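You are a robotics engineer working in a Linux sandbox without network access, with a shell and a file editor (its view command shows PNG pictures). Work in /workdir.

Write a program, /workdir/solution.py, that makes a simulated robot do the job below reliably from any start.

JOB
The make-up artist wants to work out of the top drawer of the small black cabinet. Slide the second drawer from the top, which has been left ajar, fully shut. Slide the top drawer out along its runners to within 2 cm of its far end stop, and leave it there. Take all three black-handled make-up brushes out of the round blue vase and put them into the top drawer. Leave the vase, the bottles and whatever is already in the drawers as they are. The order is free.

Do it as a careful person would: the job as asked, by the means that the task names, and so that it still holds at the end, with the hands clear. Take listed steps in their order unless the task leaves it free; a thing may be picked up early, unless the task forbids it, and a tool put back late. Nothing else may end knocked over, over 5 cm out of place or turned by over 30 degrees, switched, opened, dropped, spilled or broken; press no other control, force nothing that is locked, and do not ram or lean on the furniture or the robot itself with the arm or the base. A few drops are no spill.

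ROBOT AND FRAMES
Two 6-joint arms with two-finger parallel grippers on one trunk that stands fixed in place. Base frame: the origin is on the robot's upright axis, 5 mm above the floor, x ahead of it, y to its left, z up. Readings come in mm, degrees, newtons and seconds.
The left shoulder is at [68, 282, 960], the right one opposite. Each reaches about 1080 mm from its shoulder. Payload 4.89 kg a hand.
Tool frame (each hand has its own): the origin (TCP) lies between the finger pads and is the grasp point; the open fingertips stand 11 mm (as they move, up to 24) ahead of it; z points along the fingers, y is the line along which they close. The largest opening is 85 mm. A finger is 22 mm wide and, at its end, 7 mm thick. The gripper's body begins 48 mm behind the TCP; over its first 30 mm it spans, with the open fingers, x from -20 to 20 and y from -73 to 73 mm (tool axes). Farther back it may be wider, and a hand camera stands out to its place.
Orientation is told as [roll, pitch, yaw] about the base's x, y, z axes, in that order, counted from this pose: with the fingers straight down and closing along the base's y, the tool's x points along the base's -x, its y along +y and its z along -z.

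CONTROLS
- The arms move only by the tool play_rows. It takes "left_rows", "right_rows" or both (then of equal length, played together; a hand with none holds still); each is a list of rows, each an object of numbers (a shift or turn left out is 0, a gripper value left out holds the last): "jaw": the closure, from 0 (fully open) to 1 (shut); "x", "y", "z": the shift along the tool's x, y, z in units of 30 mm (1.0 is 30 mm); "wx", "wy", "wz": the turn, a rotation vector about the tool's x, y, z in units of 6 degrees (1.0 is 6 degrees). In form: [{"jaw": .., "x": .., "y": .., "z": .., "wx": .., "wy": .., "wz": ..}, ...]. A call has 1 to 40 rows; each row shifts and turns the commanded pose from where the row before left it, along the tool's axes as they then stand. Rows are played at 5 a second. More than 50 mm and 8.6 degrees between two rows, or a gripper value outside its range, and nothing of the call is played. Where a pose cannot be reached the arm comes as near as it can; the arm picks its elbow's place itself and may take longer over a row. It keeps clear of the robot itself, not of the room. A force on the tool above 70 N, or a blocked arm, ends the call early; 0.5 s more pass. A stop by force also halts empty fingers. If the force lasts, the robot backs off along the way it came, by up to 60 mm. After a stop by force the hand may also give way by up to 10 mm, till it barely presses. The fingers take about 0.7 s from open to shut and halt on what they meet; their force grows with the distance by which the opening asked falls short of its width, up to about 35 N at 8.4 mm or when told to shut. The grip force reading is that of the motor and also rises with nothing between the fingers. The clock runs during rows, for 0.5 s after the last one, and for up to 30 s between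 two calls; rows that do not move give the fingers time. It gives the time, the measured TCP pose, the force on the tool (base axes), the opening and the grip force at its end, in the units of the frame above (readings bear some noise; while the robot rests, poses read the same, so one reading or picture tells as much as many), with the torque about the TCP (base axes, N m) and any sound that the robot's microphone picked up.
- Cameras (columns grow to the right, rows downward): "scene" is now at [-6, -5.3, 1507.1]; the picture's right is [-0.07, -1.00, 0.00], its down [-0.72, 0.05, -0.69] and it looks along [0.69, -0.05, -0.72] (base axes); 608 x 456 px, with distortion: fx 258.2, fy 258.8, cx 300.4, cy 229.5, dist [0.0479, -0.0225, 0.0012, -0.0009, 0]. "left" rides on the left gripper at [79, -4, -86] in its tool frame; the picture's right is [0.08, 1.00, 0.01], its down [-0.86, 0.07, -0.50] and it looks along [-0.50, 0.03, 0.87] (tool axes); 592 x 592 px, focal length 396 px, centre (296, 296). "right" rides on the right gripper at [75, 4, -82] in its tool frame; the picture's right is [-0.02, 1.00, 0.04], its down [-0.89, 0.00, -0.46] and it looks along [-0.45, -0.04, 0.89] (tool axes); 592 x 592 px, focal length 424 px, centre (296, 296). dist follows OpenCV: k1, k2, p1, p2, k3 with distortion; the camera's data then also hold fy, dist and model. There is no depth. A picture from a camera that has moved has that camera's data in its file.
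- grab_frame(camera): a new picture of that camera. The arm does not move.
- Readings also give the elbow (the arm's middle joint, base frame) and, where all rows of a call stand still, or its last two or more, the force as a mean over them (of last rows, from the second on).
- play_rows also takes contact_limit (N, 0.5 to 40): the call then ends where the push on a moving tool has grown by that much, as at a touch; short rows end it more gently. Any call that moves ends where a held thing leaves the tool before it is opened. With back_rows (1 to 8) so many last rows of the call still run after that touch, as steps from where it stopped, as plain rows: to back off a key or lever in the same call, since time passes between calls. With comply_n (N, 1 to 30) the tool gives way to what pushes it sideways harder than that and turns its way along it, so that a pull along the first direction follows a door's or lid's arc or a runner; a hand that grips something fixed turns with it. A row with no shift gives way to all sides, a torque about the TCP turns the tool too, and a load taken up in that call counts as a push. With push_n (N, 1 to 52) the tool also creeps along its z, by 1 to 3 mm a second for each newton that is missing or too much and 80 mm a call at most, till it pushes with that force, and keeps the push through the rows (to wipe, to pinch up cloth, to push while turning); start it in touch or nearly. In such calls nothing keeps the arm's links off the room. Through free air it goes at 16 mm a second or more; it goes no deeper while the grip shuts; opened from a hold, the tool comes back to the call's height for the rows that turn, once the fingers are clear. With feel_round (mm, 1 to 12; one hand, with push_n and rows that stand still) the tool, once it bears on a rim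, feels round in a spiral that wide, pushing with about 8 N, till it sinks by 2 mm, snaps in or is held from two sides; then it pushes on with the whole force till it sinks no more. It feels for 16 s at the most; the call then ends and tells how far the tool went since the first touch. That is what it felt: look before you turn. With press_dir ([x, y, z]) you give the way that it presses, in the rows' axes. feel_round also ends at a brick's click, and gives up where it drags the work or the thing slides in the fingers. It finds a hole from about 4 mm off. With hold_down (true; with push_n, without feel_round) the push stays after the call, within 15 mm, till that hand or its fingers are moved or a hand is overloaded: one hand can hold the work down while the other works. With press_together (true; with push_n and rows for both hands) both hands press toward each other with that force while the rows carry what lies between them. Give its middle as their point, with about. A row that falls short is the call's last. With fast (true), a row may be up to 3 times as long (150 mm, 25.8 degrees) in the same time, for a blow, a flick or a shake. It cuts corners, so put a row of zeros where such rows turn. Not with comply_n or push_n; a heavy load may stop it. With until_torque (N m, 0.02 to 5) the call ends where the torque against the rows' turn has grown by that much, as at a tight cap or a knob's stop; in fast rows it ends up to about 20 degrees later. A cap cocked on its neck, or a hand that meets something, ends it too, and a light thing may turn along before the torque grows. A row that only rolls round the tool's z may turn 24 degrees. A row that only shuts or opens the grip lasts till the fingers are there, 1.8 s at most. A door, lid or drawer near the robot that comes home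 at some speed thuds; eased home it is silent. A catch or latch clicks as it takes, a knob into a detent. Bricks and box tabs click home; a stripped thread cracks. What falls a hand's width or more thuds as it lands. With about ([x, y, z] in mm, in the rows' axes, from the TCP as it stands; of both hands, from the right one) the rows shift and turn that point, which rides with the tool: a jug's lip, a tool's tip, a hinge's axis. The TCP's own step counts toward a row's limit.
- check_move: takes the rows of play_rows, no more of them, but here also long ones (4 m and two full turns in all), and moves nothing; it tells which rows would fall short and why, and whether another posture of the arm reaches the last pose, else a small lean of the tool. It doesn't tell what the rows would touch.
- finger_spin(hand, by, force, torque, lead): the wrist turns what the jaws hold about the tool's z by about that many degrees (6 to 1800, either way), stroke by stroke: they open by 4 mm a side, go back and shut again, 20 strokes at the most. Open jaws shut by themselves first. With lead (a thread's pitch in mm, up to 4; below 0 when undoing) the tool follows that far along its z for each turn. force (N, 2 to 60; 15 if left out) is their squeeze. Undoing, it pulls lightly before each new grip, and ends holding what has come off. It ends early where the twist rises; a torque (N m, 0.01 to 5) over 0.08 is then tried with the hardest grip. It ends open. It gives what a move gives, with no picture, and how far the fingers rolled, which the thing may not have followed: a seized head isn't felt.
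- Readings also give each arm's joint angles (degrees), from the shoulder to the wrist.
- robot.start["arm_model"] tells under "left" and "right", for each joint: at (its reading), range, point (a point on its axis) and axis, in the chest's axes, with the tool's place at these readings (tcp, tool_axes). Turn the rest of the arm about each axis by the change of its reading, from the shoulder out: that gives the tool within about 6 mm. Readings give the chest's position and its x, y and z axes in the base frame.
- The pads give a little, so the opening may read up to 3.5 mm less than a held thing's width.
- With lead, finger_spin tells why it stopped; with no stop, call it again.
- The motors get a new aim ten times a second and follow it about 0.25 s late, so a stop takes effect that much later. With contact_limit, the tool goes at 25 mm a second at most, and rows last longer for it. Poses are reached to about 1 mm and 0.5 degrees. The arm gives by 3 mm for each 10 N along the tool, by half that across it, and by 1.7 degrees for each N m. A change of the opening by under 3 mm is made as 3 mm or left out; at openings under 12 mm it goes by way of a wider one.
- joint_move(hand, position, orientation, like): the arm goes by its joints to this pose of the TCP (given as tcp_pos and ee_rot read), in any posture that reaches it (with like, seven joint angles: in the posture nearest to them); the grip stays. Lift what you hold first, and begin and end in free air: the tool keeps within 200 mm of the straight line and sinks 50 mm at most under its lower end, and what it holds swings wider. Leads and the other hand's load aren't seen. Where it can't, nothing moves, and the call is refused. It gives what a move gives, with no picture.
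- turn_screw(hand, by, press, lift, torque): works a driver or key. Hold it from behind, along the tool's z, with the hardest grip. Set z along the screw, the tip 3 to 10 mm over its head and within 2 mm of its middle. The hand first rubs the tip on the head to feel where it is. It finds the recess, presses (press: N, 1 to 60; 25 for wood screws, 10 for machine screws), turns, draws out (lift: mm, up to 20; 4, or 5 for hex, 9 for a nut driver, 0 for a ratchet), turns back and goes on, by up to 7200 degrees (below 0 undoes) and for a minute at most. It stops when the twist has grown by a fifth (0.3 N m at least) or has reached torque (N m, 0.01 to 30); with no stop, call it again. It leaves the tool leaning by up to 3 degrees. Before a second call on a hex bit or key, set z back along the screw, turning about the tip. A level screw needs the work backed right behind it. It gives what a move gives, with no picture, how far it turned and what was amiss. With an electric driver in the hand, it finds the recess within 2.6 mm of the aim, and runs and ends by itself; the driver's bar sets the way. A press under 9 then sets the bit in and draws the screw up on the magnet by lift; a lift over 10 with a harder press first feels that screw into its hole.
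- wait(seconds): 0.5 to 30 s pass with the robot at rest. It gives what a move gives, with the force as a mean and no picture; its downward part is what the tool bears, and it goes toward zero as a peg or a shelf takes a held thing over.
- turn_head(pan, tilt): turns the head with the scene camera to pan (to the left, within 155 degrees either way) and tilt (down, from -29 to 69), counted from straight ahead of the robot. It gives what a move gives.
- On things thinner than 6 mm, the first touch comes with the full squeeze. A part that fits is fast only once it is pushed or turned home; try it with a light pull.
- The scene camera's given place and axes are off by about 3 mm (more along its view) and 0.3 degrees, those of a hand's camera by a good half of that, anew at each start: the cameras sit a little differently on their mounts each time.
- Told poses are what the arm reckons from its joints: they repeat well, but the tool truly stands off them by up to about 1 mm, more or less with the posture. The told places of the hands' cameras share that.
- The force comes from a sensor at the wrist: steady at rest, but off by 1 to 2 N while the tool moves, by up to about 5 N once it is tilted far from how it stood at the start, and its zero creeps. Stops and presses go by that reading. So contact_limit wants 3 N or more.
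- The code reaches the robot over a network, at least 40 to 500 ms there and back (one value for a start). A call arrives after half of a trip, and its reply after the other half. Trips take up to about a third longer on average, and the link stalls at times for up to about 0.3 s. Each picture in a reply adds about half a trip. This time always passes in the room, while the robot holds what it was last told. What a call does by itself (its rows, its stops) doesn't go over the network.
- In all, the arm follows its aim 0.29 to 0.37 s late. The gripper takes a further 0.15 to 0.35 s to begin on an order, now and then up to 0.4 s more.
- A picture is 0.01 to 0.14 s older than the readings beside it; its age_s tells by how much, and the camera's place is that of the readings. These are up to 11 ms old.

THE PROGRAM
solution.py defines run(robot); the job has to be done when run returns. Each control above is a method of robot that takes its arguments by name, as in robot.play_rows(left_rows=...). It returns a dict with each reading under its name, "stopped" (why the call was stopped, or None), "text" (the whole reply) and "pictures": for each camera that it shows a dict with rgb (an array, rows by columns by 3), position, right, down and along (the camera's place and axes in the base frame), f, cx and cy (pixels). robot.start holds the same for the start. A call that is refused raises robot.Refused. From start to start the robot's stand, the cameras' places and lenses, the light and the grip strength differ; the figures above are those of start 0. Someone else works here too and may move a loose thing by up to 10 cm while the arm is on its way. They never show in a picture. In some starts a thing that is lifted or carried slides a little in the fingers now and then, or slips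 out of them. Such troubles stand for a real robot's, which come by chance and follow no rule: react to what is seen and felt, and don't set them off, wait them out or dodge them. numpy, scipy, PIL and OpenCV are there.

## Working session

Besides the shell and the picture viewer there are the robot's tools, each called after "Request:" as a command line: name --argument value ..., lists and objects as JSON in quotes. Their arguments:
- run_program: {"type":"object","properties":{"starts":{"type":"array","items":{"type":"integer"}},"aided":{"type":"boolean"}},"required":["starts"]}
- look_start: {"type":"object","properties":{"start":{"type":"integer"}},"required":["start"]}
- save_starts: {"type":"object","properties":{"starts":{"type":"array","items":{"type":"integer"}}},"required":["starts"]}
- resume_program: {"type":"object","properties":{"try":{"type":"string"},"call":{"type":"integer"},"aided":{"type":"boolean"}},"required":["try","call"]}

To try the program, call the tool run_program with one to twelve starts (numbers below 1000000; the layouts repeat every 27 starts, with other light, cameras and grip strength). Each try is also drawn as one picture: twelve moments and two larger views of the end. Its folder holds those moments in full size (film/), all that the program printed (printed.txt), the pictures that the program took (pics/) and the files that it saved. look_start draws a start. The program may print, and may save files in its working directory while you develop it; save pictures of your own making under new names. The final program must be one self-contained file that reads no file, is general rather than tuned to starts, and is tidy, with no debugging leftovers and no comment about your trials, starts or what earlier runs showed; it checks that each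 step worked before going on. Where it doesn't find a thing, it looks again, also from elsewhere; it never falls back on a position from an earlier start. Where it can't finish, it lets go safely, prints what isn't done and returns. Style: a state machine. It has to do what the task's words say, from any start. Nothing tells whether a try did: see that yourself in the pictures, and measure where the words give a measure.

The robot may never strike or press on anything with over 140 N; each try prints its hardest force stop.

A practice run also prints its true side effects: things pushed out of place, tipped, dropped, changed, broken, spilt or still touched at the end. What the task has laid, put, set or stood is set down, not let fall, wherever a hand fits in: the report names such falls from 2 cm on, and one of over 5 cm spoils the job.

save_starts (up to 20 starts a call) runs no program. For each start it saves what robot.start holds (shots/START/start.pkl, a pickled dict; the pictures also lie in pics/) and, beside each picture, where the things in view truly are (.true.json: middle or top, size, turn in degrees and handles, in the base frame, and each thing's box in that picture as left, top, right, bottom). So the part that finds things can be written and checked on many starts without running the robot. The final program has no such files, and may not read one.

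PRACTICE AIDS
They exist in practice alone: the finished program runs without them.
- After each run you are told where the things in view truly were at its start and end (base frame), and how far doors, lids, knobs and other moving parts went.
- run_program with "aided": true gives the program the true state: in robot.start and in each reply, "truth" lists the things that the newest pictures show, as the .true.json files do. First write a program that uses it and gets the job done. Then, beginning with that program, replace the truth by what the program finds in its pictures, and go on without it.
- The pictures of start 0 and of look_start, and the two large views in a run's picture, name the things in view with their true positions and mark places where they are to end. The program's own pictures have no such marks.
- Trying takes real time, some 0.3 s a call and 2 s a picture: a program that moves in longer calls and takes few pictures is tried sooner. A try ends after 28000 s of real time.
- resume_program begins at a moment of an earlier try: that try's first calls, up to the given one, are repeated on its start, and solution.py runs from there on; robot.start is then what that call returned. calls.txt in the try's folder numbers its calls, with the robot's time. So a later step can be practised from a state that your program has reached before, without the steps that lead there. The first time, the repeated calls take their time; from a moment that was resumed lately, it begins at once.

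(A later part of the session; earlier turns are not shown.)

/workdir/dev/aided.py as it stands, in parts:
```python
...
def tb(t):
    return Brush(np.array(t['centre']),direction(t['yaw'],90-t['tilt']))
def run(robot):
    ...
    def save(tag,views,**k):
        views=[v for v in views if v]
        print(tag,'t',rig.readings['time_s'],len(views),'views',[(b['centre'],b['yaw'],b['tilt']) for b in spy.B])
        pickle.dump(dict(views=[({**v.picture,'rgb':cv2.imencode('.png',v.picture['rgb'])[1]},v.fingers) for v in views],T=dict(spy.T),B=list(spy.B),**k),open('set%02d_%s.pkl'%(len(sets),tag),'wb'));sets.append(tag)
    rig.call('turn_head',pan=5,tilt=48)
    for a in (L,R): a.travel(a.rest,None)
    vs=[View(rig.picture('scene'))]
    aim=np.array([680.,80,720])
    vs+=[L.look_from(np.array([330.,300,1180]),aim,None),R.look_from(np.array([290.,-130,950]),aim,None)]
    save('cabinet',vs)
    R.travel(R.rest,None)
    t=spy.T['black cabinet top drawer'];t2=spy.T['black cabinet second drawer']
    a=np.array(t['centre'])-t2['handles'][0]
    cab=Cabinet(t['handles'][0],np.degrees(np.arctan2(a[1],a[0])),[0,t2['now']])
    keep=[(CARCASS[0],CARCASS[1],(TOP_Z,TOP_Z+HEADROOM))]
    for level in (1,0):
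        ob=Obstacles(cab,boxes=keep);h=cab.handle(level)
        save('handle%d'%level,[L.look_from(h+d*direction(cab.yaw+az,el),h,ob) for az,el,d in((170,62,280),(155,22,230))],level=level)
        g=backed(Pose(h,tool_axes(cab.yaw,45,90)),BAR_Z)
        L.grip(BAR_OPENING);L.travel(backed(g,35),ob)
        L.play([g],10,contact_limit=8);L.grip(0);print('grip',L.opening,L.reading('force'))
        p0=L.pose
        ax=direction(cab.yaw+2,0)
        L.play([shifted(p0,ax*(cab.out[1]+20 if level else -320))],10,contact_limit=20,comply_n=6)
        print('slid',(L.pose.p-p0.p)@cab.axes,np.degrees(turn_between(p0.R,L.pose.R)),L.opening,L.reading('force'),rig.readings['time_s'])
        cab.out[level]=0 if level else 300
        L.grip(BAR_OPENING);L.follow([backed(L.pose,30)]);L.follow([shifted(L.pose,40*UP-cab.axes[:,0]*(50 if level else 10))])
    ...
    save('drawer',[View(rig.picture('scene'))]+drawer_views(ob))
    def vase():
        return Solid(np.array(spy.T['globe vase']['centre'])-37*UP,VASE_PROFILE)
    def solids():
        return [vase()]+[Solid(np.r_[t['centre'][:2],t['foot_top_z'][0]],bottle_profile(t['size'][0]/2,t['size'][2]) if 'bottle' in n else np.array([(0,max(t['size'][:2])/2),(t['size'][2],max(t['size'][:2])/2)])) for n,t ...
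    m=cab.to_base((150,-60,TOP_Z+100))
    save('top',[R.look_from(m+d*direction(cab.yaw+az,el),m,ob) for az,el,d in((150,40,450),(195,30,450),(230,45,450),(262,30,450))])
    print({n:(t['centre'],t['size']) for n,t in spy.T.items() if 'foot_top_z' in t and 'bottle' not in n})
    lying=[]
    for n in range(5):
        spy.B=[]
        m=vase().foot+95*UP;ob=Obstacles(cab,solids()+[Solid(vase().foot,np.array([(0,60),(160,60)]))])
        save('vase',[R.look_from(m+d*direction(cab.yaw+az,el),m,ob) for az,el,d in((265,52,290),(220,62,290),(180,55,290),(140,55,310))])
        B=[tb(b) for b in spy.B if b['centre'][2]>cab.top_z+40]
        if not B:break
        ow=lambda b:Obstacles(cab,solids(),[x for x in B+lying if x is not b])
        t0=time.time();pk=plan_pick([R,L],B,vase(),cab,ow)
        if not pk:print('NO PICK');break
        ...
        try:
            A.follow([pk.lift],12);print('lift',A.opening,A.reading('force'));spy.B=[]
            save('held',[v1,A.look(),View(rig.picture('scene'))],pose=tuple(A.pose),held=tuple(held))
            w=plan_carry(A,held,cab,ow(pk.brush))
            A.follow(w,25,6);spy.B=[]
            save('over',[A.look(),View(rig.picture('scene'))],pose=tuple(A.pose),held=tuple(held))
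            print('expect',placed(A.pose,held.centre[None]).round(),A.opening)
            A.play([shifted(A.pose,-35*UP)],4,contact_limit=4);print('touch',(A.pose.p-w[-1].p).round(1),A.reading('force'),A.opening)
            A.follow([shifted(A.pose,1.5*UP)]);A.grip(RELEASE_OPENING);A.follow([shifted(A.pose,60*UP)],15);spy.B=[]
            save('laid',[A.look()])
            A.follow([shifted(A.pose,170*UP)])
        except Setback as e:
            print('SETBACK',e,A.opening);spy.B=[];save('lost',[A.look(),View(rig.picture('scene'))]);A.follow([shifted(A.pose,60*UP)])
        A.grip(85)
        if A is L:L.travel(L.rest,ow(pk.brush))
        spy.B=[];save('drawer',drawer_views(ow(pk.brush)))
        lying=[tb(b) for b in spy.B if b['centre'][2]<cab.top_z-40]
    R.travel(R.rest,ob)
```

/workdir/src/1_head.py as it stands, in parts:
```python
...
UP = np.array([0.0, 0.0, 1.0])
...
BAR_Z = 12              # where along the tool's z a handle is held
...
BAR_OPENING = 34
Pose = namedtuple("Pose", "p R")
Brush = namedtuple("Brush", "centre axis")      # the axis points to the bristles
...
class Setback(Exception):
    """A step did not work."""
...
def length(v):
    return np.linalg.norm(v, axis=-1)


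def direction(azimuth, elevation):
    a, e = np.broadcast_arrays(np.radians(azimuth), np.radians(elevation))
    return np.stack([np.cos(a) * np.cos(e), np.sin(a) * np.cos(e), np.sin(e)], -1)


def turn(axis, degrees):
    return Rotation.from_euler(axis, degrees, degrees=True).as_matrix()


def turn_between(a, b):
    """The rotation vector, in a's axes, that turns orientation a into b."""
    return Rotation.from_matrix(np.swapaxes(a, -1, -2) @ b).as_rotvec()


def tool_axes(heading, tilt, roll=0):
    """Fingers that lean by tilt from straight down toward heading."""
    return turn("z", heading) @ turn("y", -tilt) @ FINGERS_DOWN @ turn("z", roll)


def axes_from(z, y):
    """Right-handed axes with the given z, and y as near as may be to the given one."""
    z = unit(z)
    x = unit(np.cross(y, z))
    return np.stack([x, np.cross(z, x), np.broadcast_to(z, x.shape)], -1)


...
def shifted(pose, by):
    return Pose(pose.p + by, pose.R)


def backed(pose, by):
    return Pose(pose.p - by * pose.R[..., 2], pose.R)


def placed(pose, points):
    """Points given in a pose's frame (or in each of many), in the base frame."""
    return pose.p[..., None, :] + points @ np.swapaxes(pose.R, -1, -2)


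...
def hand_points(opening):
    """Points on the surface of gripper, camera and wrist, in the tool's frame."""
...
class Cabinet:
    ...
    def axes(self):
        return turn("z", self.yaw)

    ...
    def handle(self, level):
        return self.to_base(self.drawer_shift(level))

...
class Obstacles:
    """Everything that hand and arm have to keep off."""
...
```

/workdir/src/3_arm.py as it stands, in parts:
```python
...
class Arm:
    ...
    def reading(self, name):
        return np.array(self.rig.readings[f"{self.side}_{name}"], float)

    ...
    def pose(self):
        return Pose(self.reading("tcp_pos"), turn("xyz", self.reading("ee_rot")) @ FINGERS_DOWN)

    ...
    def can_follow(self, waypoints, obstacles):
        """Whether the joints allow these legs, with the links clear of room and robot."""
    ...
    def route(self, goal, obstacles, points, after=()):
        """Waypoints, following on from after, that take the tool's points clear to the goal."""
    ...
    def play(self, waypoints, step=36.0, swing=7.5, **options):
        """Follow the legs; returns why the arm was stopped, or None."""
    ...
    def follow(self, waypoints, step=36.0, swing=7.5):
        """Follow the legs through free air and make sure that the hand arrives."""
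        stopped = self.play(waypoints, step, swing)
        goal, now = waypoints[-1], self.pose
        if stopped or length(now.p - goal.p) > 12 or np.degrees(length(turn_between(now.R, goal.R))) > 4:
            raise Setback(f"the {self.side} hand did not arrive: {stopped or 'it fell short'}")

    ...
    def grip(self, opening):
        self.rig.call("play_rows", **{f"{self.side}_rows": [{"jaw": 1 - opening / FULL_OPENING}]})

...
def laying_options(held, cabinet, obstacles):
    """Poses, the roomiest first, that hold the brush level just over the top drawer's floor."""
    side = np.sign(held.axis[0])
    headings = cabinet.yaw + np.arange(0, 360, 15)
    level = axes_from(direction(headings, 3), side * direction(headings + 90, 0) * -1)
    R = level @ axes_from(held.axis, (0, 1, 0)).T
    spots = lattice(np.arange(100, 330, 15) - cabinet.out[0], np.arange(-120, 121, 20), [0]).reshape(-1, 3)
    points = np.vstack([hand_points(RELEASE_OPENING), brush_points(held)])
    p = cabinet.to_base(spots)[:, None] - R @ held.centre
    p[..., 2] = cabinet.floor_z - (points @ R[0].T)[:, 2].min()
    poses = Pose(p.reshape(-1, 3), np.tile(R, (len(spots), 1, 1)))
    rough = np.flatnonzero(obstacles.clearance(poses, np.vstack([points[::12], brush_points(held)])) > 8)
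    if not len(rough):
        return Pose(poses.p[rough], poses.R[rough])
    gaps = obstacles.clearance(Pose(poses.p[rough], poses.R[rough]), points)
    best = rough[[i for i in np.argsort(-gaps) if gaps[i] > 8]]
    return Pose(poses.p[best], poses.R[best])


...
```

View /workdir/dev/m.png

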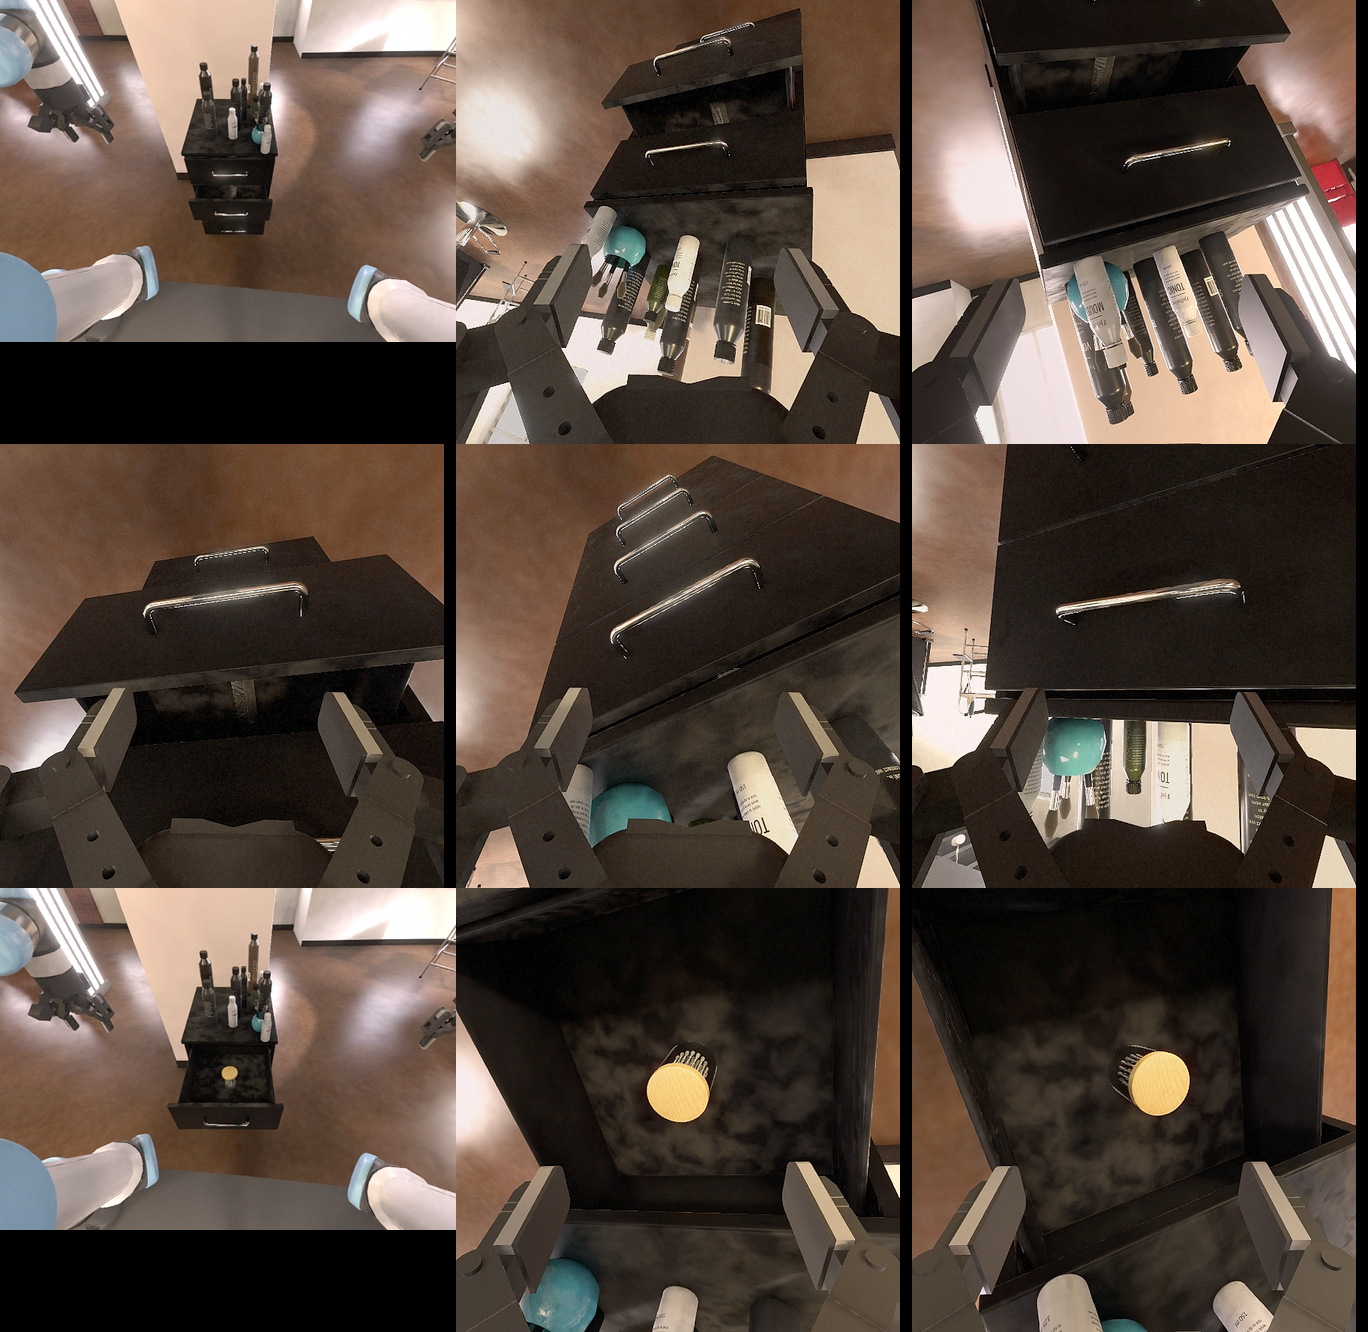

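View /workdir/dev/m2.png

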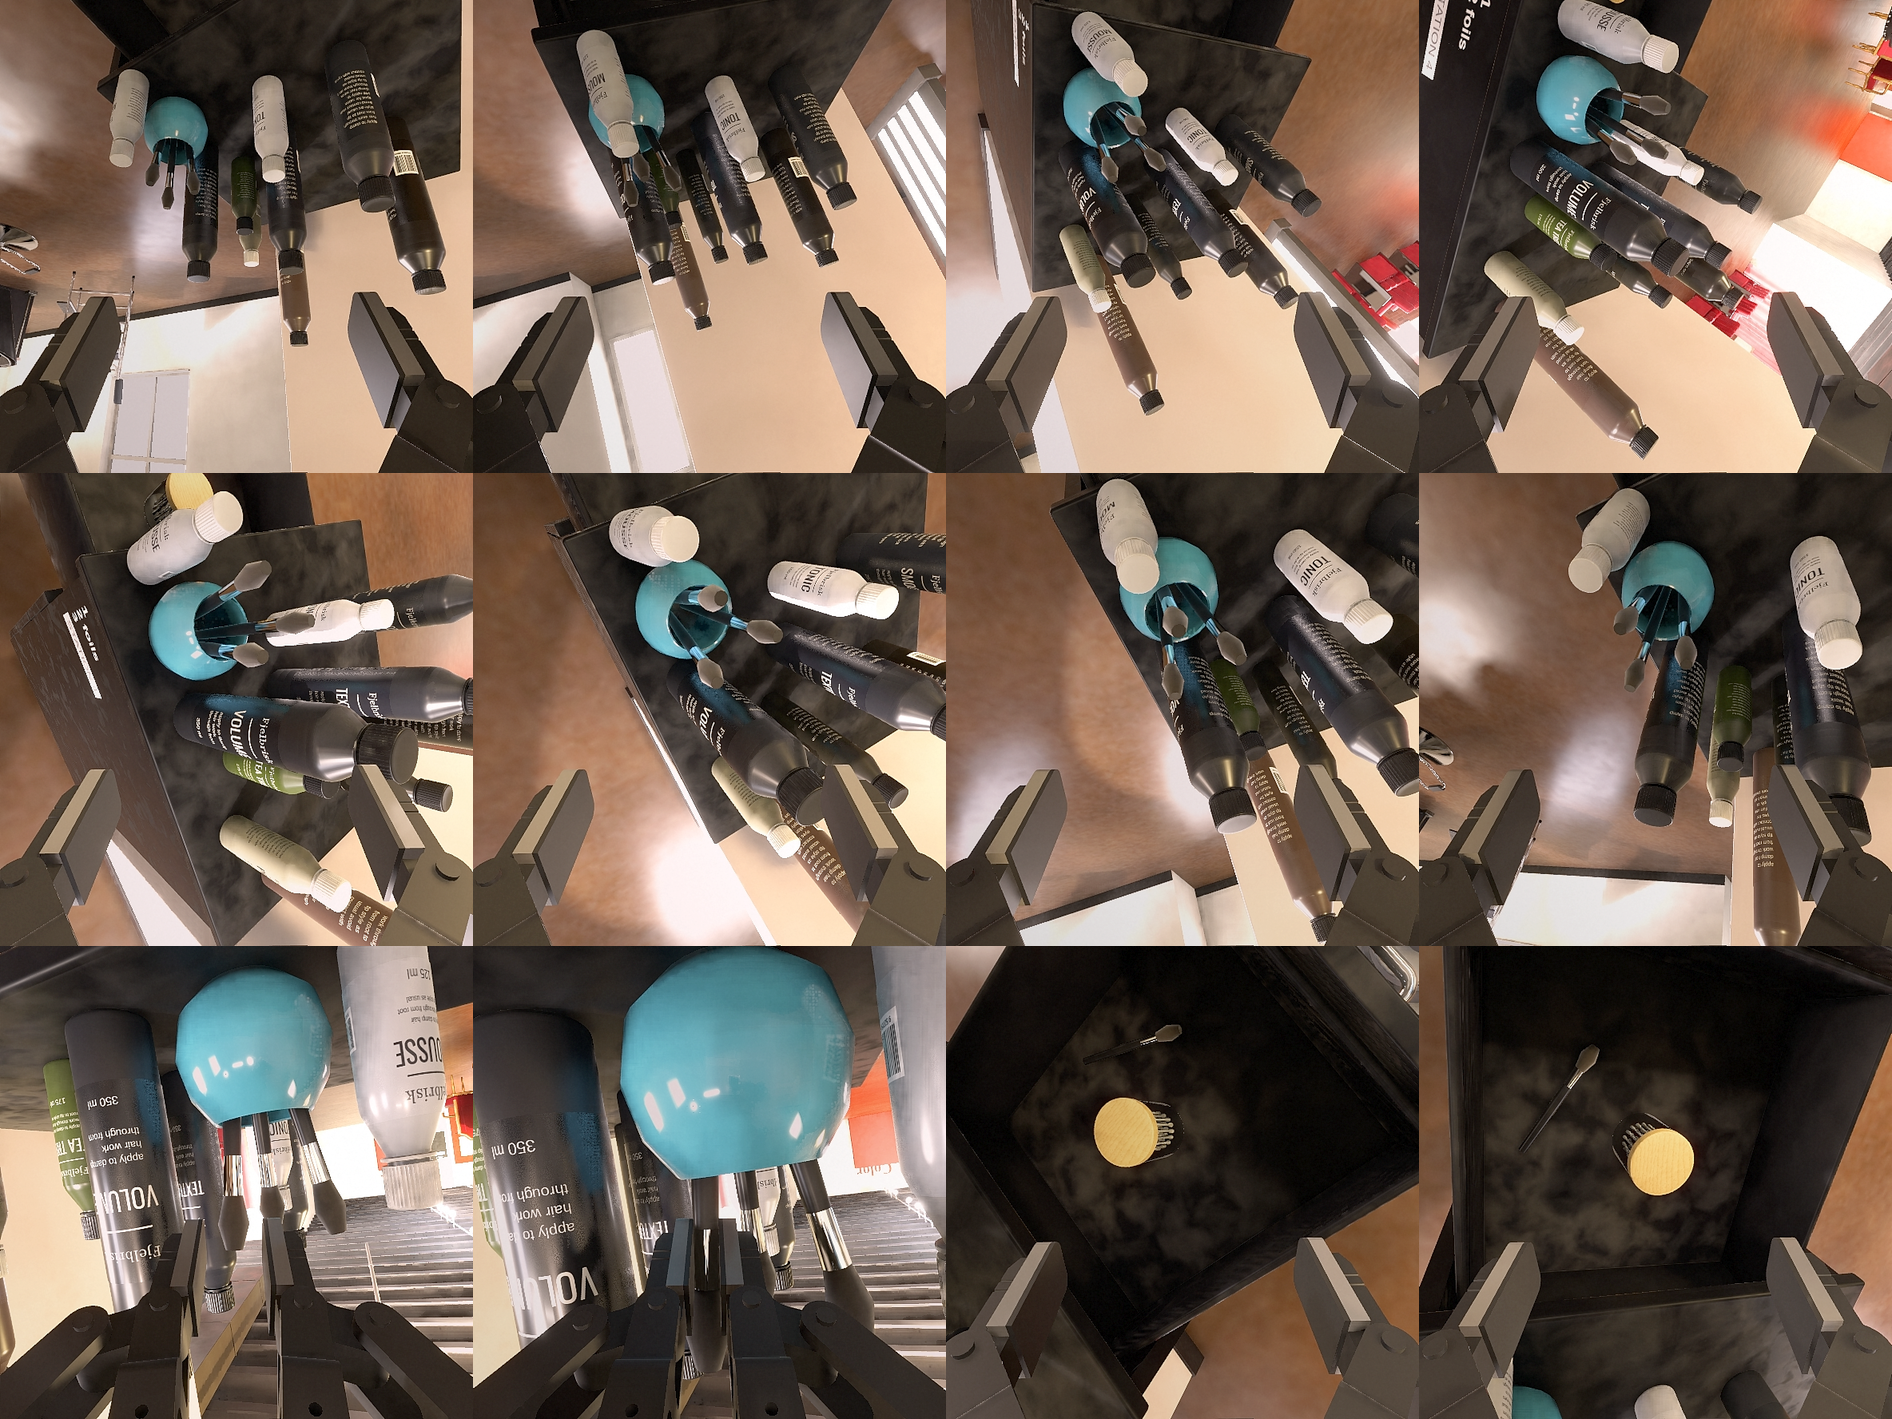

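```bash
cd /workdir; python3 - <<'E'
s=open('src/3_arm.py').read()
s=s.replace("level = axes_from(direction(headings, 3), side * direction(headings + 90, 0) * -1)","level = axes_from(direction(headings, 4), side * direction(headings - 90, 0))")
s+='''def plan_slide(arms, cabinet, level, to, obstacles):
    """An arm, its way and a grasp of a drawer's handle with which it can slide the drawer that far."""
    stroke = cabinet.axes[:, 0] * (cabinet.out[level] - to)
    for tilt, lean in ((45, 0), (38, 0), (42, 15), (42, -15), (30, 0), (55, 0)):
        for arm in arms:
            R = tool_axes(cabinet.yaw, tilt, 90 * arm.sign) @ turn("y", lean)
            grasp = backed(Pose(cabinet.handle(level), R), BAR_Z)
            end = shifted(grasp, stroke)
            way = arm.route(backed(grasp, 35), obstacles, hand_points(BAR_OPENING))
            if way and arm.can_follow([*way, grasp, end, backed(end, 25)], None):
                return arm, way, grasp
    raise Setback("no arm can slide the drawer")


'''
open('src/3_arm.py','w').write(s)
s=open('dev/aided.py').read()
s=s.replace("((170,62,280),(155,22,230))","((175,62,280),(135,22,250))")
s=s.replace("np.array([290.,-130,950]),aim","np.array([300.,-200,980]),aim-70*UP")
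a=s.index("        g=backed(Pose(h");b=s.index("    ob=Obstacles(cab,boxes=keep)\n    def drawer_views")
s=s[:a]+'''        A,way,g=plan_slide([L,R],cab,level,-10 if level else 312,ob);print('slide',A.side,g.R[:,2])
        A.grip(BAR_OPENING);A.follow(way)
        A.play([g],10,contact_limit=8);A.grip(0);print('grip',A.opening,A.reading('force'))
        p0=A.pose
        ax=direction(cab.yaw+2,0)
        A.play([shifted(p0,ax*(cab.out[1]+20 if level else -320))],10,contact_limit=20,comply_n=6)
        print('slid',((A.pose.p-p0.p)@cab.axes).round(1),np.degrees(turn_between(p0.R,A.pose.R)).round(1),A.opening,A.reading('force'),rig.readings['time_s'])
        cab.out[level]=0 if level else 300
        A.grip(BAR_OPENING);A.follow([backed(A.pose,25)]);A.follow([shifted(A.pose,40*UP-cab.axes[:,0]*(50 if level else 5))])
        if level==0:A.follow([shifted(A.pose,120*UP)])
        A.grip(85)
'''+s[b:]
s=s.replace("lying=[tb(b) for b in spy.B if b['centre'][2]<cab.top_z-40]","lying=[Brush(np.array(b['centre']),min(put,key=lambda q:length(q.centre-b['centre'])).axis) for b in spy.B if b['centre'][2]<cab.top_z-40]")
s=s.replace("    lying=[]\n","    lying=[];put=[Brush(np.zeros(3),np.array([0,1.,0]))]\n")
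s=s.replace("            A.follow([shifted(A.pose,1.5*UP)]);","            put.append(Brush(placed(A.pose,held.centre[None])[0],A.pose.R@held.axis));A.follow([shifted(A.pose,1.5*UP)]);")
s+="    print('.'*3000)\n"
open('dev/aided.py','w').write(s)
E
sed -i "s/    print('.'\*3000)/    print(' '*3000)/" dev/aided.py; cat src/1_head.py src/3_arm.py dev/aided.py > solution.py
```

```text
(no output)
```

Request:
run_program --starts '[27,28,29,30,31,32,33,34,35,37,38,39]' --aided true

```text
start 27: the program ran to its end; ended at 434 s after 277 calls; force stops 0; side effects: none; picture: runs/009_start27/film.png
truly, at the start (base frame, mm): black cabinet second drawer middle [778.0, 124.0, 523.0], slid to 96.2 (shut 0.0, open 300.0); black cabinet top drawer middle [875.0, 121.0, 712.0], slid to 0.0 (shut 0.0, open 300.0); make-up brush middle [783.0, -18.0, 938.0], turned -150.0 degrees; make-up brush middle [814.0, 5.0, 938.0], turned 66.0 degrees; make-up brush middle [818.0, -33.0, 938.0], turned -54.0 degrees; smoothing lotion bottle middle [829.0, 252.0, 958.0], turned 86.0 degrees; mousse bottle middle [737.0, -35.0, 924.0], turned -42.0 degrees
truly, at the end (base frame, mm): black cabinet second drawer middle [875.0, 121.0, 523.0], slid to 0.0 (shut 0.0, open 300.0); black cabinet top drawer middle [575.0, 130.0, 712.0], slid to 299.8 (shut 0.0, open 300.0); make-up brush middle [561.0, 129.0, 667.0], turned -167.0 degrees; inside of the black cabinet top drawer top [642.0, 128.0, 660.0], turned -2.0 degrees; make-up brush middle [503.0, 123.0, 667.0], turned 29.0 degrees; make-up brush middle [639.0, 198.0, 667.0], turned 71.0 degrees
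truly, parts that move: black cabinet second drawer slides from 0 (shut) to 300 (open) mm: 96.2 at the start, 0 to 96.5 on the way, 0 at the end; black cabinet top drawer slides from 0 (shut) to 300 (open) mm: 0 at the start, 0 to 300 on the way, 299.8 at the end; black cabinet third drawer slides from 0 (shut) to 300 (open) mm: 0 at the start, 0 to 0 on the way, 0 at the end

start 28: the program ran to its end; ended at 432 s after 282 calls; force stops 0; side effects: none; picture: runs/009_start28/film.png
truly, at the start (base frame, mm): black cabinet second drawer middle [777.0, 137.0, 526.0], slid to 97.4 (shut 0.0, open 300.0); black cabinet top drawer middle [874.0, 144.0, 715.0], slid to 0.0 (shut 0.0, open 300.0); make-up brush middle [800.0, -3.0, 941.0], turned -174.0 degrees; make-up brush middle [832.0, 19.0, 941.0], turned 66.0 degrees; make-up brush middle [835.0, -19.0, 941.0], turned -54.0 degrees; smoothing lotion bottle middle [775.0, 280.0, 964.0], turned 137.0 degrees; mousse bottle middle [752.0, -25.0, 926.0], turned -36.0 degrees; globe vase middle [823.0, -1.0, 902.0], turned 6.0 degrees; volume lotion bottle middle [910.0, -14.0, 979.0], turned -6.0 degrees; scalp tonic bottle middle [816.0, 131.0, 943.0], turned -50.0 degrees; texture lotion bottle middle [907.0, 67.0, 991.0], turned 35.0 degrees; gloss serum bottle middle [934.0, 162.0, 975.0], turned 50.0 degrees
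truly, at the end (base frame, mm): black cabinet second drawer middle [874.0, 144.0, 526.0], slid to 0.0 (shut 0.0, open 300.0); black cabinet top drawer middle [575.0, 124.0, 715.0], slid to 299.7 (shut 0.0, open 300.0); make-up brush middle [580.0, 46.0, 670.0], turned -133.0 degrees; inside of the black cabinet top drawer top [643.0, 129.0, 663.0], turned 4.0 degrees; make-up brush middle [519.0, 99.0, 670.0], turned 168.0 degrees; make-up brush middle [579.0, 128.0, 670.0], turned 32.0 degrees
truly, parts that move: black cabinet second drawer slides from 0 (shut) to 300 (open) mm: 97.4 at the start, 0 to 97.7 on the way, 0 at the end; black cabinet top drawer slides from 0 (shut) to 300 (open) mm: 0 at the start, 0 to 300 on the way, 299.7 at the end; black cabinet third drawer slides from 0 (shut) to 300 (open) mm: 0 at the start, 0 to 0 on the way, 0 at the end

start 29: the program ran to its end; ended at 306 s after 259 calls; force stops 0; side effects: none; picture: runs/009_start29/film.png
truly, at the start (base frame, mm): black cabinet second drawer middle [742.0, 6.0, 535.0], slid to 127.3 (shut 0.0, open 300.0); black cabinet top drawer middle [869.0, -7.0, 725.0], slid to 0.0 (shut 0.0, open 300.0); make-up brush middle [769.0, -141.0, 950.0], turned 167.0 degrees; make-up brush middle [806.0, -130.0, 950.0], turned 47.0 degrees; make-up brush middle [797.0, -167.0, 950.0], turned -73.0 degrees; mousse bottle middle [719.0, -152.0, 932.0], turned -46.0 degrees; smoothing lotion bottle middle [857.0, 97.0, 971.0], turned 144.0 degrees; scalp tonic bottle middle [786.0, -39.0, 950.0], turned -75.0 degrees; globe vase middle [791.0, -146.0, 911.0], turned -13.0 degrees; volume lotion bottle middle [876.0, -169.0, 994.0], turned -16.0 degrees; gloss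 serum bottle middle [907.0, -16.0, 987.0], turned 64.0 degrees
truly, at the end (base frame, mm): black cabinet second drawer middle [869.0, -7.0, 535.0], slid to 0.0 (shut 0.0, open 300.0); black cabinet top drawer middle [571.0, 25.0, 725.0], slid to 299.4 (shut 0.0, open 300.0); make-up brush middle [587.0, -79.0, 679.0], turned -112.0 degrees; inside of the black cabinet top drawer top [638.0, 17.0, 672.0], turned -6.0 degrees; make-up brush middle [632.0, 77.0, 679.0], turned 178.0 degrees; make-up brush middle [541.0, 31.0, 679.0], turned -8.0 degrees
truly, parts that move: black cabinet second drawer slides from 0 (shut) to 300 (open) mm: 127.3 at the start, -0 to 127.5 on the way, 0 at the end; black cabinet top drawer slides from 0 (shut) to 300 (open) mm: 0 at the start, 0 to 300 on the way, 299.4 at the end; black cabinet third drawer slides from 0 (shut) to 300 (open) mm: 0 at the start, 0 to 0 on the way, 0 at the end

start 30: the program ran to its end; ended at 355 s after 275 calls; force stops 0; side effects: none; picture: runs/009_start30/film.png
truly, at the start (base frame, mm): black cabinet second drawer middle [760.0, 150.0, 524.0], slid to 138.9 (shut 0.0, open 300.0); black cabinet top drawer middle [899.0, 155.0, 713.0], slid to 0.0 (shut 0.0, open 300.0); make-up brush middle [820.0, 1.0, 939.0], turned 179.0 degrees; make-up brush middle [853.0, 19.0, 939.0], turned 59.0 degrees; make-up brush middle [852.0, -19.0, 939.0], turned -61.0 degrees; mousse bottle middle [781.0, 45.0, 927.0], turned -58.0 degrees; smoothing lotion bottle middle [844.0, 292.0, 971.0], turned 143.0 degrees; globe vase middle [842.0, 1.0, 900.0], turned -1.0 degrees; scalp tonic bottle middle [827.0, 116.0, 938.0], turned 4.0 degrees
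truly, at the end (base frame, mm): black cabinet second drawer middle [899.0, 155.0, 524.0], slid to 0.0 (shut 0.0, open 300.0); black cabinet top drawer middle [600.0, 144.0, 713.0], slid to 299.4 (shut 0.0, open 300.0); make-up brush middle [598.0, 204.0, 668.0], turned -74.0 degrees; inside of the black cabinet top drawer top [667.0, 147.0, 661.0], turned 2.0 degrees; make-up brush middle [600.0, 42.0, 668.0], turned 73.0 degrees; make-up brush middle [602.0, 106.0, 668.0], turned 45.0 degrees
truly, parts that move: black cabinet second drawer slides from 0 (shut) to 300 (open) mm: 138.9 at the start, -0 to 138.9 on the way, 0 at the end; black cabinet top drawer slides from 0 (shut) to 300 (open) mm: 0 at the start, 0 to 300 on the way, 299.4 at the end; black cabinet third drawer slides from 0 (shut) to 300 (open) mm: 0 at the start, 0 to 0 on the way, 0 at the end

start 31: the program ran to its end; ended at 236 s after 417 calls; force stops 0; side effects: none; picture: runs/009_start31/film.png
truly, at the start (base frame, mm): black cabinet second drawer middle [685.0, 215.0, 520.0], slid to 137.7 (shut 0.0, open 300.0); black cabinet top drawer middle [822.0, 231.0, 709.0], slid to 0.0 (shut 0.0, open 300.0); make-up brush middle [754.0, 87.0, 934.0], turned -164.0 degrees; make-up brush middle [789.0, 102.0, 934.0], turned 53.0 degrees; make-up brush middle [790.0, 68.0, 934.0], turned -38.0 degrees; smoothing lotion bottle middle [730.0, 285.0, 964.0], turned 68.0 degrees; mousse bottle middle [715.0, 37.0, 918.0], turned -35.0 degrees; scalp tonic bottle middle [797.0, 203.0, 933.0], turned -23.0 degrees; hair rinse bottle middle [950.0, 316.0, 996.0], turned 124.0 degrees; texture lotion bottle middle [877.0, 158.0, 980.0], turned -21.0 degrees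; globe vase middle [776.0, 85.0, 896.0], turned -6.0 degrees; gloss serum bottle middle [932.0, 207.0, 956.0], turned 31.0 degrees; volume lotion bottle middle [866.0, 75.0, 985.0], turned -3.0 degrees
truly, at the end (base frame, mm): black cabinet second drawer middle [822.0, 231.0, 520.0], slid to 0.0 (shut 0.0, open 300.0); black cabinet top drawer middle [524.0, 195.0, 709.0], slid to 300.0 (shut 0.0, open 300.0); make-up brush middle [754.0, 86.0, 934.0], turned -164.0 degrees; inside of the black cabinet top drawer top [591.0, 203.0, 656.0], turned 7.0 degrees; make-up brush middle [789.0, 102.0, 934.0], turned 54.0 degrees; make-up brush middle [563.0, 141.0, 663.0], turned 81.0 degrees; smoothing lotion bottle middle [730.0, 285.0, 964.0], turned 68.0 degrees
truly, parts that move: black cabinet second drawer slides from 0 (shut) to 300 (open) mm: 137.7 at the start, -0 to 138.5 on the way, 0 at the end; black cabinet top drawer slides from 0 (shut) to 300 (open) mm: 0 at the start, 0 to 300 on the way, 300 at the end; black cabinet third drawer slides from 0 (shut) to 300 (open) mm: 0 at the start, 0 to 0 on the way, 0 at the end

start 32: the program ran to its end; ended at 353 s after 304 calls; force stops 0; side effects: makeup brush on the floor; makeup brush on the floor; makeup brush on the floor; makeup brush was dropped, not set down; makeup brush was dropped, not set down; makeup brush was dropped, not set down; picture: runs/009_start32/film.png
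truly, at the start (base frame, mm): black cabinet second drawer middle [689.0, 139.0, 537.0], slid to 128.1 (shut 0.0, open 300.0); black cabinet top drawer middle [817.0, 143.0, 726.0], slid to 0.0 (shut 0.0, open 300.0); make-up brush middle [737.0, -6.0, 951.0], turned -170.0 degrees; make-up brush middle [766.0, 19.0, 951.0], turned 64.0 degrees; make-up brush middle [773.0, -19.0, 951.0], turned -50.0 degrees; mousse bottle middle [693.0, -37.0, 936.0], turned -66.0 degrees; smoothing lotion bottle middle [721.0, 190.0, 982.0], turned 152.0 degrees; globe vase middle [759.0, -2.0, 913.0], turned 10.0 degrees; scalp tonic bottle middle [743.0, 119.0, 952.0], turned -60.0 degrees
truly, at the end (base frame, mm): black cabinet second drawer middle [816.0, 143.0, 537.0], slid to 0.1 (shut 0.0, open 300.0); black cabinet top drawer middle [816.0, 143.0, 726.0], slid to 0.2 (shut 0.0, open 300.0); make-up brush middle [473.0, -26.0, 16.0], turned -16.0 degrees; make-up brush middle [580.0, 96.0, 16.0], turned 37.0 degrees; make-up brush middle [422.0, 349.0, 16.0], turned -143.0 degrees; smoothing lotion bottle middle [721.0, 190.0, 982.0], turned 152.0 degrees
truly, parts that move: black cabinet second drawer slides from 0 (shut) to 300 (open) mm: 128.1 at the start, 0.1 to 128.4 on the way, 0.1 at the end; black cabinet top drawer slides from 0 (shut) to 300 (open) mm: 0 at the start, 0 to 0.7 on the way, 0.2 at the end; black cabinet third drawer slides from 0 (shut) to 300 (open) mm: 0 at the start, 0 to 0 on the way, 0 at the end

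start 33: the program ran to its end; ended at 334 s after 284 calls; force stops 0; side effects: none; picture: runs/009_start33/film.png
truly, at the start (base frame, mm): black cabinet second drawer middle [711.0, 164.0, 523.0], slid to 103.6 (shut 0.0, open 300.0); black cabinet top drawer middle [814.0, 174.0, 712.0], slid to 0.0 (shut 0.0, open 300.0); make-up brush middle [747.0, 18.0, 937.0], turned -167.0 degrees; make-up brush middle [776.0, 44.0, 937.0], turned 73.0 degrees; make-up brush middle [784.0, 7.0, 937.0], turned -47.0 degrees; mousse bottle middle [698.0, 2.0, 924.0], turned -34.0 degrees; smoothing lotion bottle middle [703.0, 275.0, 968.0], turned 73.0 degrees; globe vase middle [769.0, 23.0, 899.0], turned 13.0 degrees; volume lotion bottle middle [855.0, 17.0, 985.0], turned -4.0 degrees; scalp tonic bottle middle [719.0, 124.0, 936.0], turned -33.0 degrees; texture lotion bottle middle [830.0, 147.0, 982.0], turned 20.0 degrees; tea tree lotion bottle middle [913.0, 64.0, 931.0], turned 54.0 degrees; hair primer bottle middle [968.0, 12.0, 940.0], turned 41.0 degrees
truly, at the end (base frame, mm): black cabinet second drawer middle [814.0, 174.0, 523.0], slid to 0.0 (shut 0.0, open 300.0); black cabinet top drawer middle [516.0, 144.0, 712.0], slid to 299.4 (shut 0.0, open 300.0); make-up brush middle [569.0, 209.0, 666.0], turned -100.0 degrees; inside of the black cabinet top drawer top [584.0, 151.0, 659.0], turned 6.0 degrees; make-up brush middle [451.0, 40.0, 666.0], turned 144.0 degrees; make-up brush middle [518.0, 124.0, 666.0], turned 35.0 degrees; smoothing lotion bottle middle [703.0, 275.0, 968.0], turned 73.0 degrees
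truly, parts that move: black cabinet second drawer slides from 0 (shut) to 300 (open) mm: 103.6 at the start, 0 to 104 on the way, 0 at the end; black cabinet top drawer slides from 0 (shut) to 300 (open) mm: 0 at the start, 0 to 300 on the way, 299.4 at the end; black cabinet third drawer slides from 0 (shut) to 300 (open) mm: 0 at the start, 0 to 0 on the way, 0 at the end

start 34: the program ran to its end; ended at 363 s after 260 calls; force stops 0; side effects: none; picture: runs/009_start34/film.png
truly, at the start (base frame, mm): black cabinet second drawer middle [730.0, 35.0, 520.0], slid to 113.1 (shut 0.0, open 300.0); black cabinet top drawer middle [842.0, 27.0, 709.0], slid to 0.0 (shut 0.0, open 300.0); make-up brush middle [750.0, -113.0, 935.0], turned -173.0 degrees; make-up brush middle [781.0, -91.0, 935.0], turned 67.0 degrees; make-up brush middle [785.0, -128.0, 935.0], turned -53.0 degrees; mousse bottle middle [698.0, -123.0, 923.0], turned -44.0 degrees; smoothing lotion bottle middle [744.0, 134.0, 964.0], turned 41.0 degrees; globe vase middle [772.0, -111.0, 896.0], turned 7.0 degrees; volume lotion bottle middle [855.0, -134.0, 987.0], turned -14.0 degrees; texture lotion bottle middle [867.0, -48.0, 974.0], turned -2.0 degrees; scalp tonic bottle middle [784.0, 28.0, 931.0], turned -12.0 degrees; tea tree lotion bottle middle [949.0, -141.0, 929.0], turned 12.0 degrees; hair primer bottle middle [970.0, -82.0, 940.0], turned -3.0 degrees; gloss serum bottle middle [909.0, 52.0, 968.0], turned -22.0 degrees
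truly, at the end (base frame, mm): black cabinet second drawer middle [842.0, 27.0, 520.0], slid to 0.0 (shut 0.0, open 300.0); black cabinet top drawer middle [544.0, 49.0, 709.0], slid to 299.3 (shut 0.0, open 300.0); make-up brush middle [610.0, 124.0, 664.0], turned -109.0 degrees; inside of the black cabinet top drawer top [611.0, 44.0, 657.0], turned -4.0 degrees; make-up brush middle [462.0, -47.0, 664.0], turned 148.0 degrees; make-up brush middle [546.0, 30.0, 664.0], turned 25.0 degrees
truly, parts that move: black cabinet second drawer slides from 0 (shut) to 300 (open) mm: 113.1 at the start, -0 to 113.5 on the way, 0 at the end; black cabinet top drawer slides from 0 (shut) to 300 (open) mm: 0 at the start, 0 to 300 on the way, 299.3 at the end; black cabinet third drawer slides from 0 (shut) to 300 (open) mm: 0 at the start, 0 to 0 on the way, 0 at the end

start 35: the program ran to its end; ended at 467 s after 307 calls; force stops 0; side effects: none; picture: runs/009_start35/film.png
truly, at the start (base frame, mm): black cabinet second drawer middle [740.0, 117.0, 536.0], slid to 106.5 (shut 0.0, open 300.0); black cabinet top drawer middle [847.0, 121.0, 725.0], slid to 0.0 (shut 0.0, open 300.0); make-up brush middle [768.0, -32.0, 950.0], turned 162.0 degrees; make-up brush middle [801.0, -12.0, 950.0], turned 62.0 degrees; make-up brush middle [802.0, -50.0, 950.0], turned -67.0 degrees; smoothing lotion bottle middle [803.0, 198.0, 978.0], turned 87.0 degrees; mousse bottle middle [719.0, -44.0, 939.0], turned -38.0 degrees; scalp tonic bottle middle [837.0, 126.0, 948.0], turned -27.0 degrees; hair rinse bottle middle [949.0, 188.0, 1005.0], turned 15.0 degrees; texture lotion bottle middle [850.0, 48.0, 990.0], turned 12.0 degrees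; globe vase middle [790.0, -31.0, 912.0], turned 2.0 degrees; volume lotion bottle middle [877.0, -38.0, 996.0], turned -8.0 degrees; gloss serum bottle middle [960.0, 90.0, 986.0], turned 26.0 degrees
truly, at the end (base frame, mm): black cabinet second drawer middle [847.0, 121.0, 536.0], slid to 0.0 (shut 0.0, open 300.0); black cabinet top drawer middle [548.0, 111.0, 725.0], slid to 299.5 (shut 0.0, open 300.0); make-up brush middle [581.0, -7.0, 679.0], turned -120.0 degrees; inside of the black cabinet top drawer top [615.0, 113.0, 672.0], turned 2.0 degrees; make-up brush middle [468.0, 106.0, 679.0], turned 28.0 degrees; make-up brush middle [537.0, 112.0, 679.0], turned 16.0 degrees
truly, parts that move: black cabinet second drawer slides from 0 (shut) to 300 (open) mm: 106.5 at the start, -0 to 106.5 on the way, 0 at the end; black cabinet top drawer slides from 0 (shut) to 300 (open) mm: 0 at the start, 0 to 300 on the way, 299.5 at the end; black cabinet third drawer slides from 0 (shut) to 300 (open) mm: 0 at the start, 0 to 0 on the way, 0 at the end

start 37: the program ran to its end; ended at 312 s after 267 calls; force stops 0; side effects: none; picture: runs/009_start37/film.png
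truly, at the start (base frame, mm): black cabinet second drawer middle [738.0, 111.0, 525.0], slid to 108.2 (shut 0.0, open 300.0); black cabinet top drawer middle [847.0, 112.0, 715.0], slid to 0.0 (shut 0.0, open 300.0); make-up brush middle [767.0, -51.0, 940.0], turned -163.0 degrees; make-up brush middle [793.0, -23.0, 940.0], turned 76.0 degrees; make-up brush middle [804.0, -60.0, 940.0], turned -43.0 degrees; smoothing lotion bottle middle [761.0, 186.0, 971.0], turned 43.0 degrees; scalp tonic bottle middle [803.0, 121.0, 942.0], turned -44.0 degrees; mousse bottle middle [721.0, -5.0, 924.0], turned -42.0 degrees; globe vase middle [788.0, -45.0, 901.0], turned 17.0 degrees; volume lotion bottle middle [874.0, -47.0, 988.0], turned -9.0 degrees; texture lotion bottle middle [901.0, 40.0, 986.0], turned 28.0 degrees; hair rinse bottle middle [965.0, 168.0, 998.0], turned 106.0 degrees
truly, at the end (base frame, mm): black cabinet second drawer middle [847.0, 112.0, 525.0], slid to -0.0 (shut 0.0, open 300.0); black cabinet top drawer middle [548.0, 108.0, 715.0], slid to 299.2 (shut 0.0, open 300.0); make-up brush middle [530.0, 109.0, 669.0], turned -162.0 degrees; inside of the black cabinet top drawer top [615.0, 109.0, 662.0], turned 1.0 degrees; make-up brush middle [501.0, 13.0, 669.0], turned -70.0 degrees; make-up brush middle [529.0, 202.0, 669.0], turned -102.0 degrees
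truly, parts that move: black cabinet second drawer slides from 0 (shut) to 300 (open) mm: 108.2 at the start, -0 to 108.4 on the way, -0 at the end; black cabinet top drawer slides from 0 (shut) to 300 (open) mm: 0 at the start, 0 to 300 on the way, 299.2 at the end; black cabinet third drawer slides from 0 (shut) to 300 (open) mm: 0 at the start, 0 to 0 on the way, 0 at the end

start 38: the program ran to its end; ended at 315 s after 259 calls; force stops 0; side effects: none; picture: runs/009_start38/film.png
truly, at the start (base frame, mm): black cabinet second drawer middle [692.0, 24.0, 529.0], slid to 132.6 (shut 0.0, open 300.0); black cabinet top drawer middle [825.0, 14.0, 718.0], slid to 0.0 (shut 0.0, open 300.0); make-up brush middle [733.0, -131.0, 944.0], turned 165.0 degrees; make-up brush middle [770.0, -121.0, 944.0], turned 45.0 degrees; make-up brush middle [760.0, -158.0, 944.0], turned -75.0 degrees; mousse bottle middle [683.0, -94.0, 929.0], turned -75.0 degrees; globe vase middle [754.0, -137.0, 905.0], turned -15.0 degrees; volume lotion bottle middle [838.0, -147.0, 986.0], turned -14.0 degrees; smoothing lotion bottle middle [823.0, 147.0, 976.0], turned 64.0 degrees; texture lotion bottle middle [828.0, -47.0, 979.0], turned 0.0 degrees; scalp tonic bottle middle [749.0, 18.0, 944.0], turned -53.0 degrees; tea tree lotion bottle middle [908.0, -123.0, 938.0], turned 12.0 degrees; hair primer bottle middle [975.0, -174.0, 945.0], turned -7.0 degrees
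truly, at the end (base frame, mm): black cabinet second drawer middle [825.0, 14.0, 529.0], slid to 0.0 (shut 0.0, open 300.0); black cabinet top drawer middle [526.0, 35.0, 718.0], slid to 299.6 (shut 0.0, open 300.0); make-up brush middle [578.0, 111.0, 673.0], turned -96.0 degrees; inside of the black cabinet top drawer top [593.0, 31.0, 665.0], turned -4.0 degrees; make-up brush middle [470.0, -58.0, 673.0], turned -77.0 degrees; make-up brush middle [508.0, 37.0, 673.0], turned -52.0 degrees
truly, parts that move: black cabinet second drawer slides from 0 (shut) to 300 (open) mm: 132.6 at the start, -0 to 132.9 on the way, 0 at the end; black cabinet top drawer slides from 0 (shut) to 300 (open) mm: 0 at the start, 0 to 300 on the way, 299.6 at the end; black cabinet third drawer slides from 0 (shut) to 300 (open) mm: 0 at the start, 0 to 0 on the way, 0 at the end

start 39: the program ran to its end; ended at 343 s after 264 calls; force stops 0; side effects: makeup brush on the floor; makeup brush on the floor; makeup brush on the floor; makeup brush was dropped, not set down; makeup brush was dropped, not set down; makeup brush was dropped, not set down; picture: runs/009_start39/film.png
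truly, at the start (base frame, mm): black cabinet second drawer middle [691.0, 147.0, 533.0], slid to 138.1 (shut 0.0, open 300.0); black cabinet top drawer middle [829.0, 147.0, 723.0], slid to 0.0 (shut 0.0, open 300.0); make-up brush middle [744.0, 8.0, 948.0], turned -179.0 degrees; make-up brush middle [777.0, 28.0, 948.0], turned 49.0 degrees; make-up brush middle [778.0, -10.0, 948.0], turned -59.0 degrees; smoothing lotion bottle middle [777.0, 272.0, 975.0], turned 40.0 degrees; mousse bottle middle [718.0, -48.0, 935.0], turned -28.0 degrees; scalp tonic bottle middle [748.0, 128.0, 949.0], turned -14.0 degrees; globe vase middle [766.0, 8.0, 909.0], turned 1.0 degrees; volume lotion bottle middle [854.0, -13.0, 986.0], turned -10.0 degrees
truly, at the end (base frame, mm): black cabinet second drawer middle [829.0, 147.0, 533.0], slid to 0.0 (shut 0.0, open 300.0); black cabinet top drawer middle [829.0, 147.0, 723.0], slid to 0.2 (shut 0.0, open 300.0); make-up brush middle [527.0, 189.0, 12.0], turned 25.0 degrees; make-up brush middle [621.0, 172.0, 12.0], turned 94.0 degrees; make-up brush middle [538.0, 90.0, 12.0], turned -124.0 degrees
truly, parts that move: black cabinet second drawer slides from 0 (shut) to 300 (open) mm: 138.1 at the start, -0 to 138.5 on the way, 0 at the end; black cabinet top drawer slides from 0 (shut) to 300 (open) mm: 0 at the start, 0 to 0.8 on the way, 0.2 at the end; black cabinet third drawer slides from 0 (shut) to 300 (open) mm: 0 at the start, 0 to 0 on the way, 0 at the end
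```

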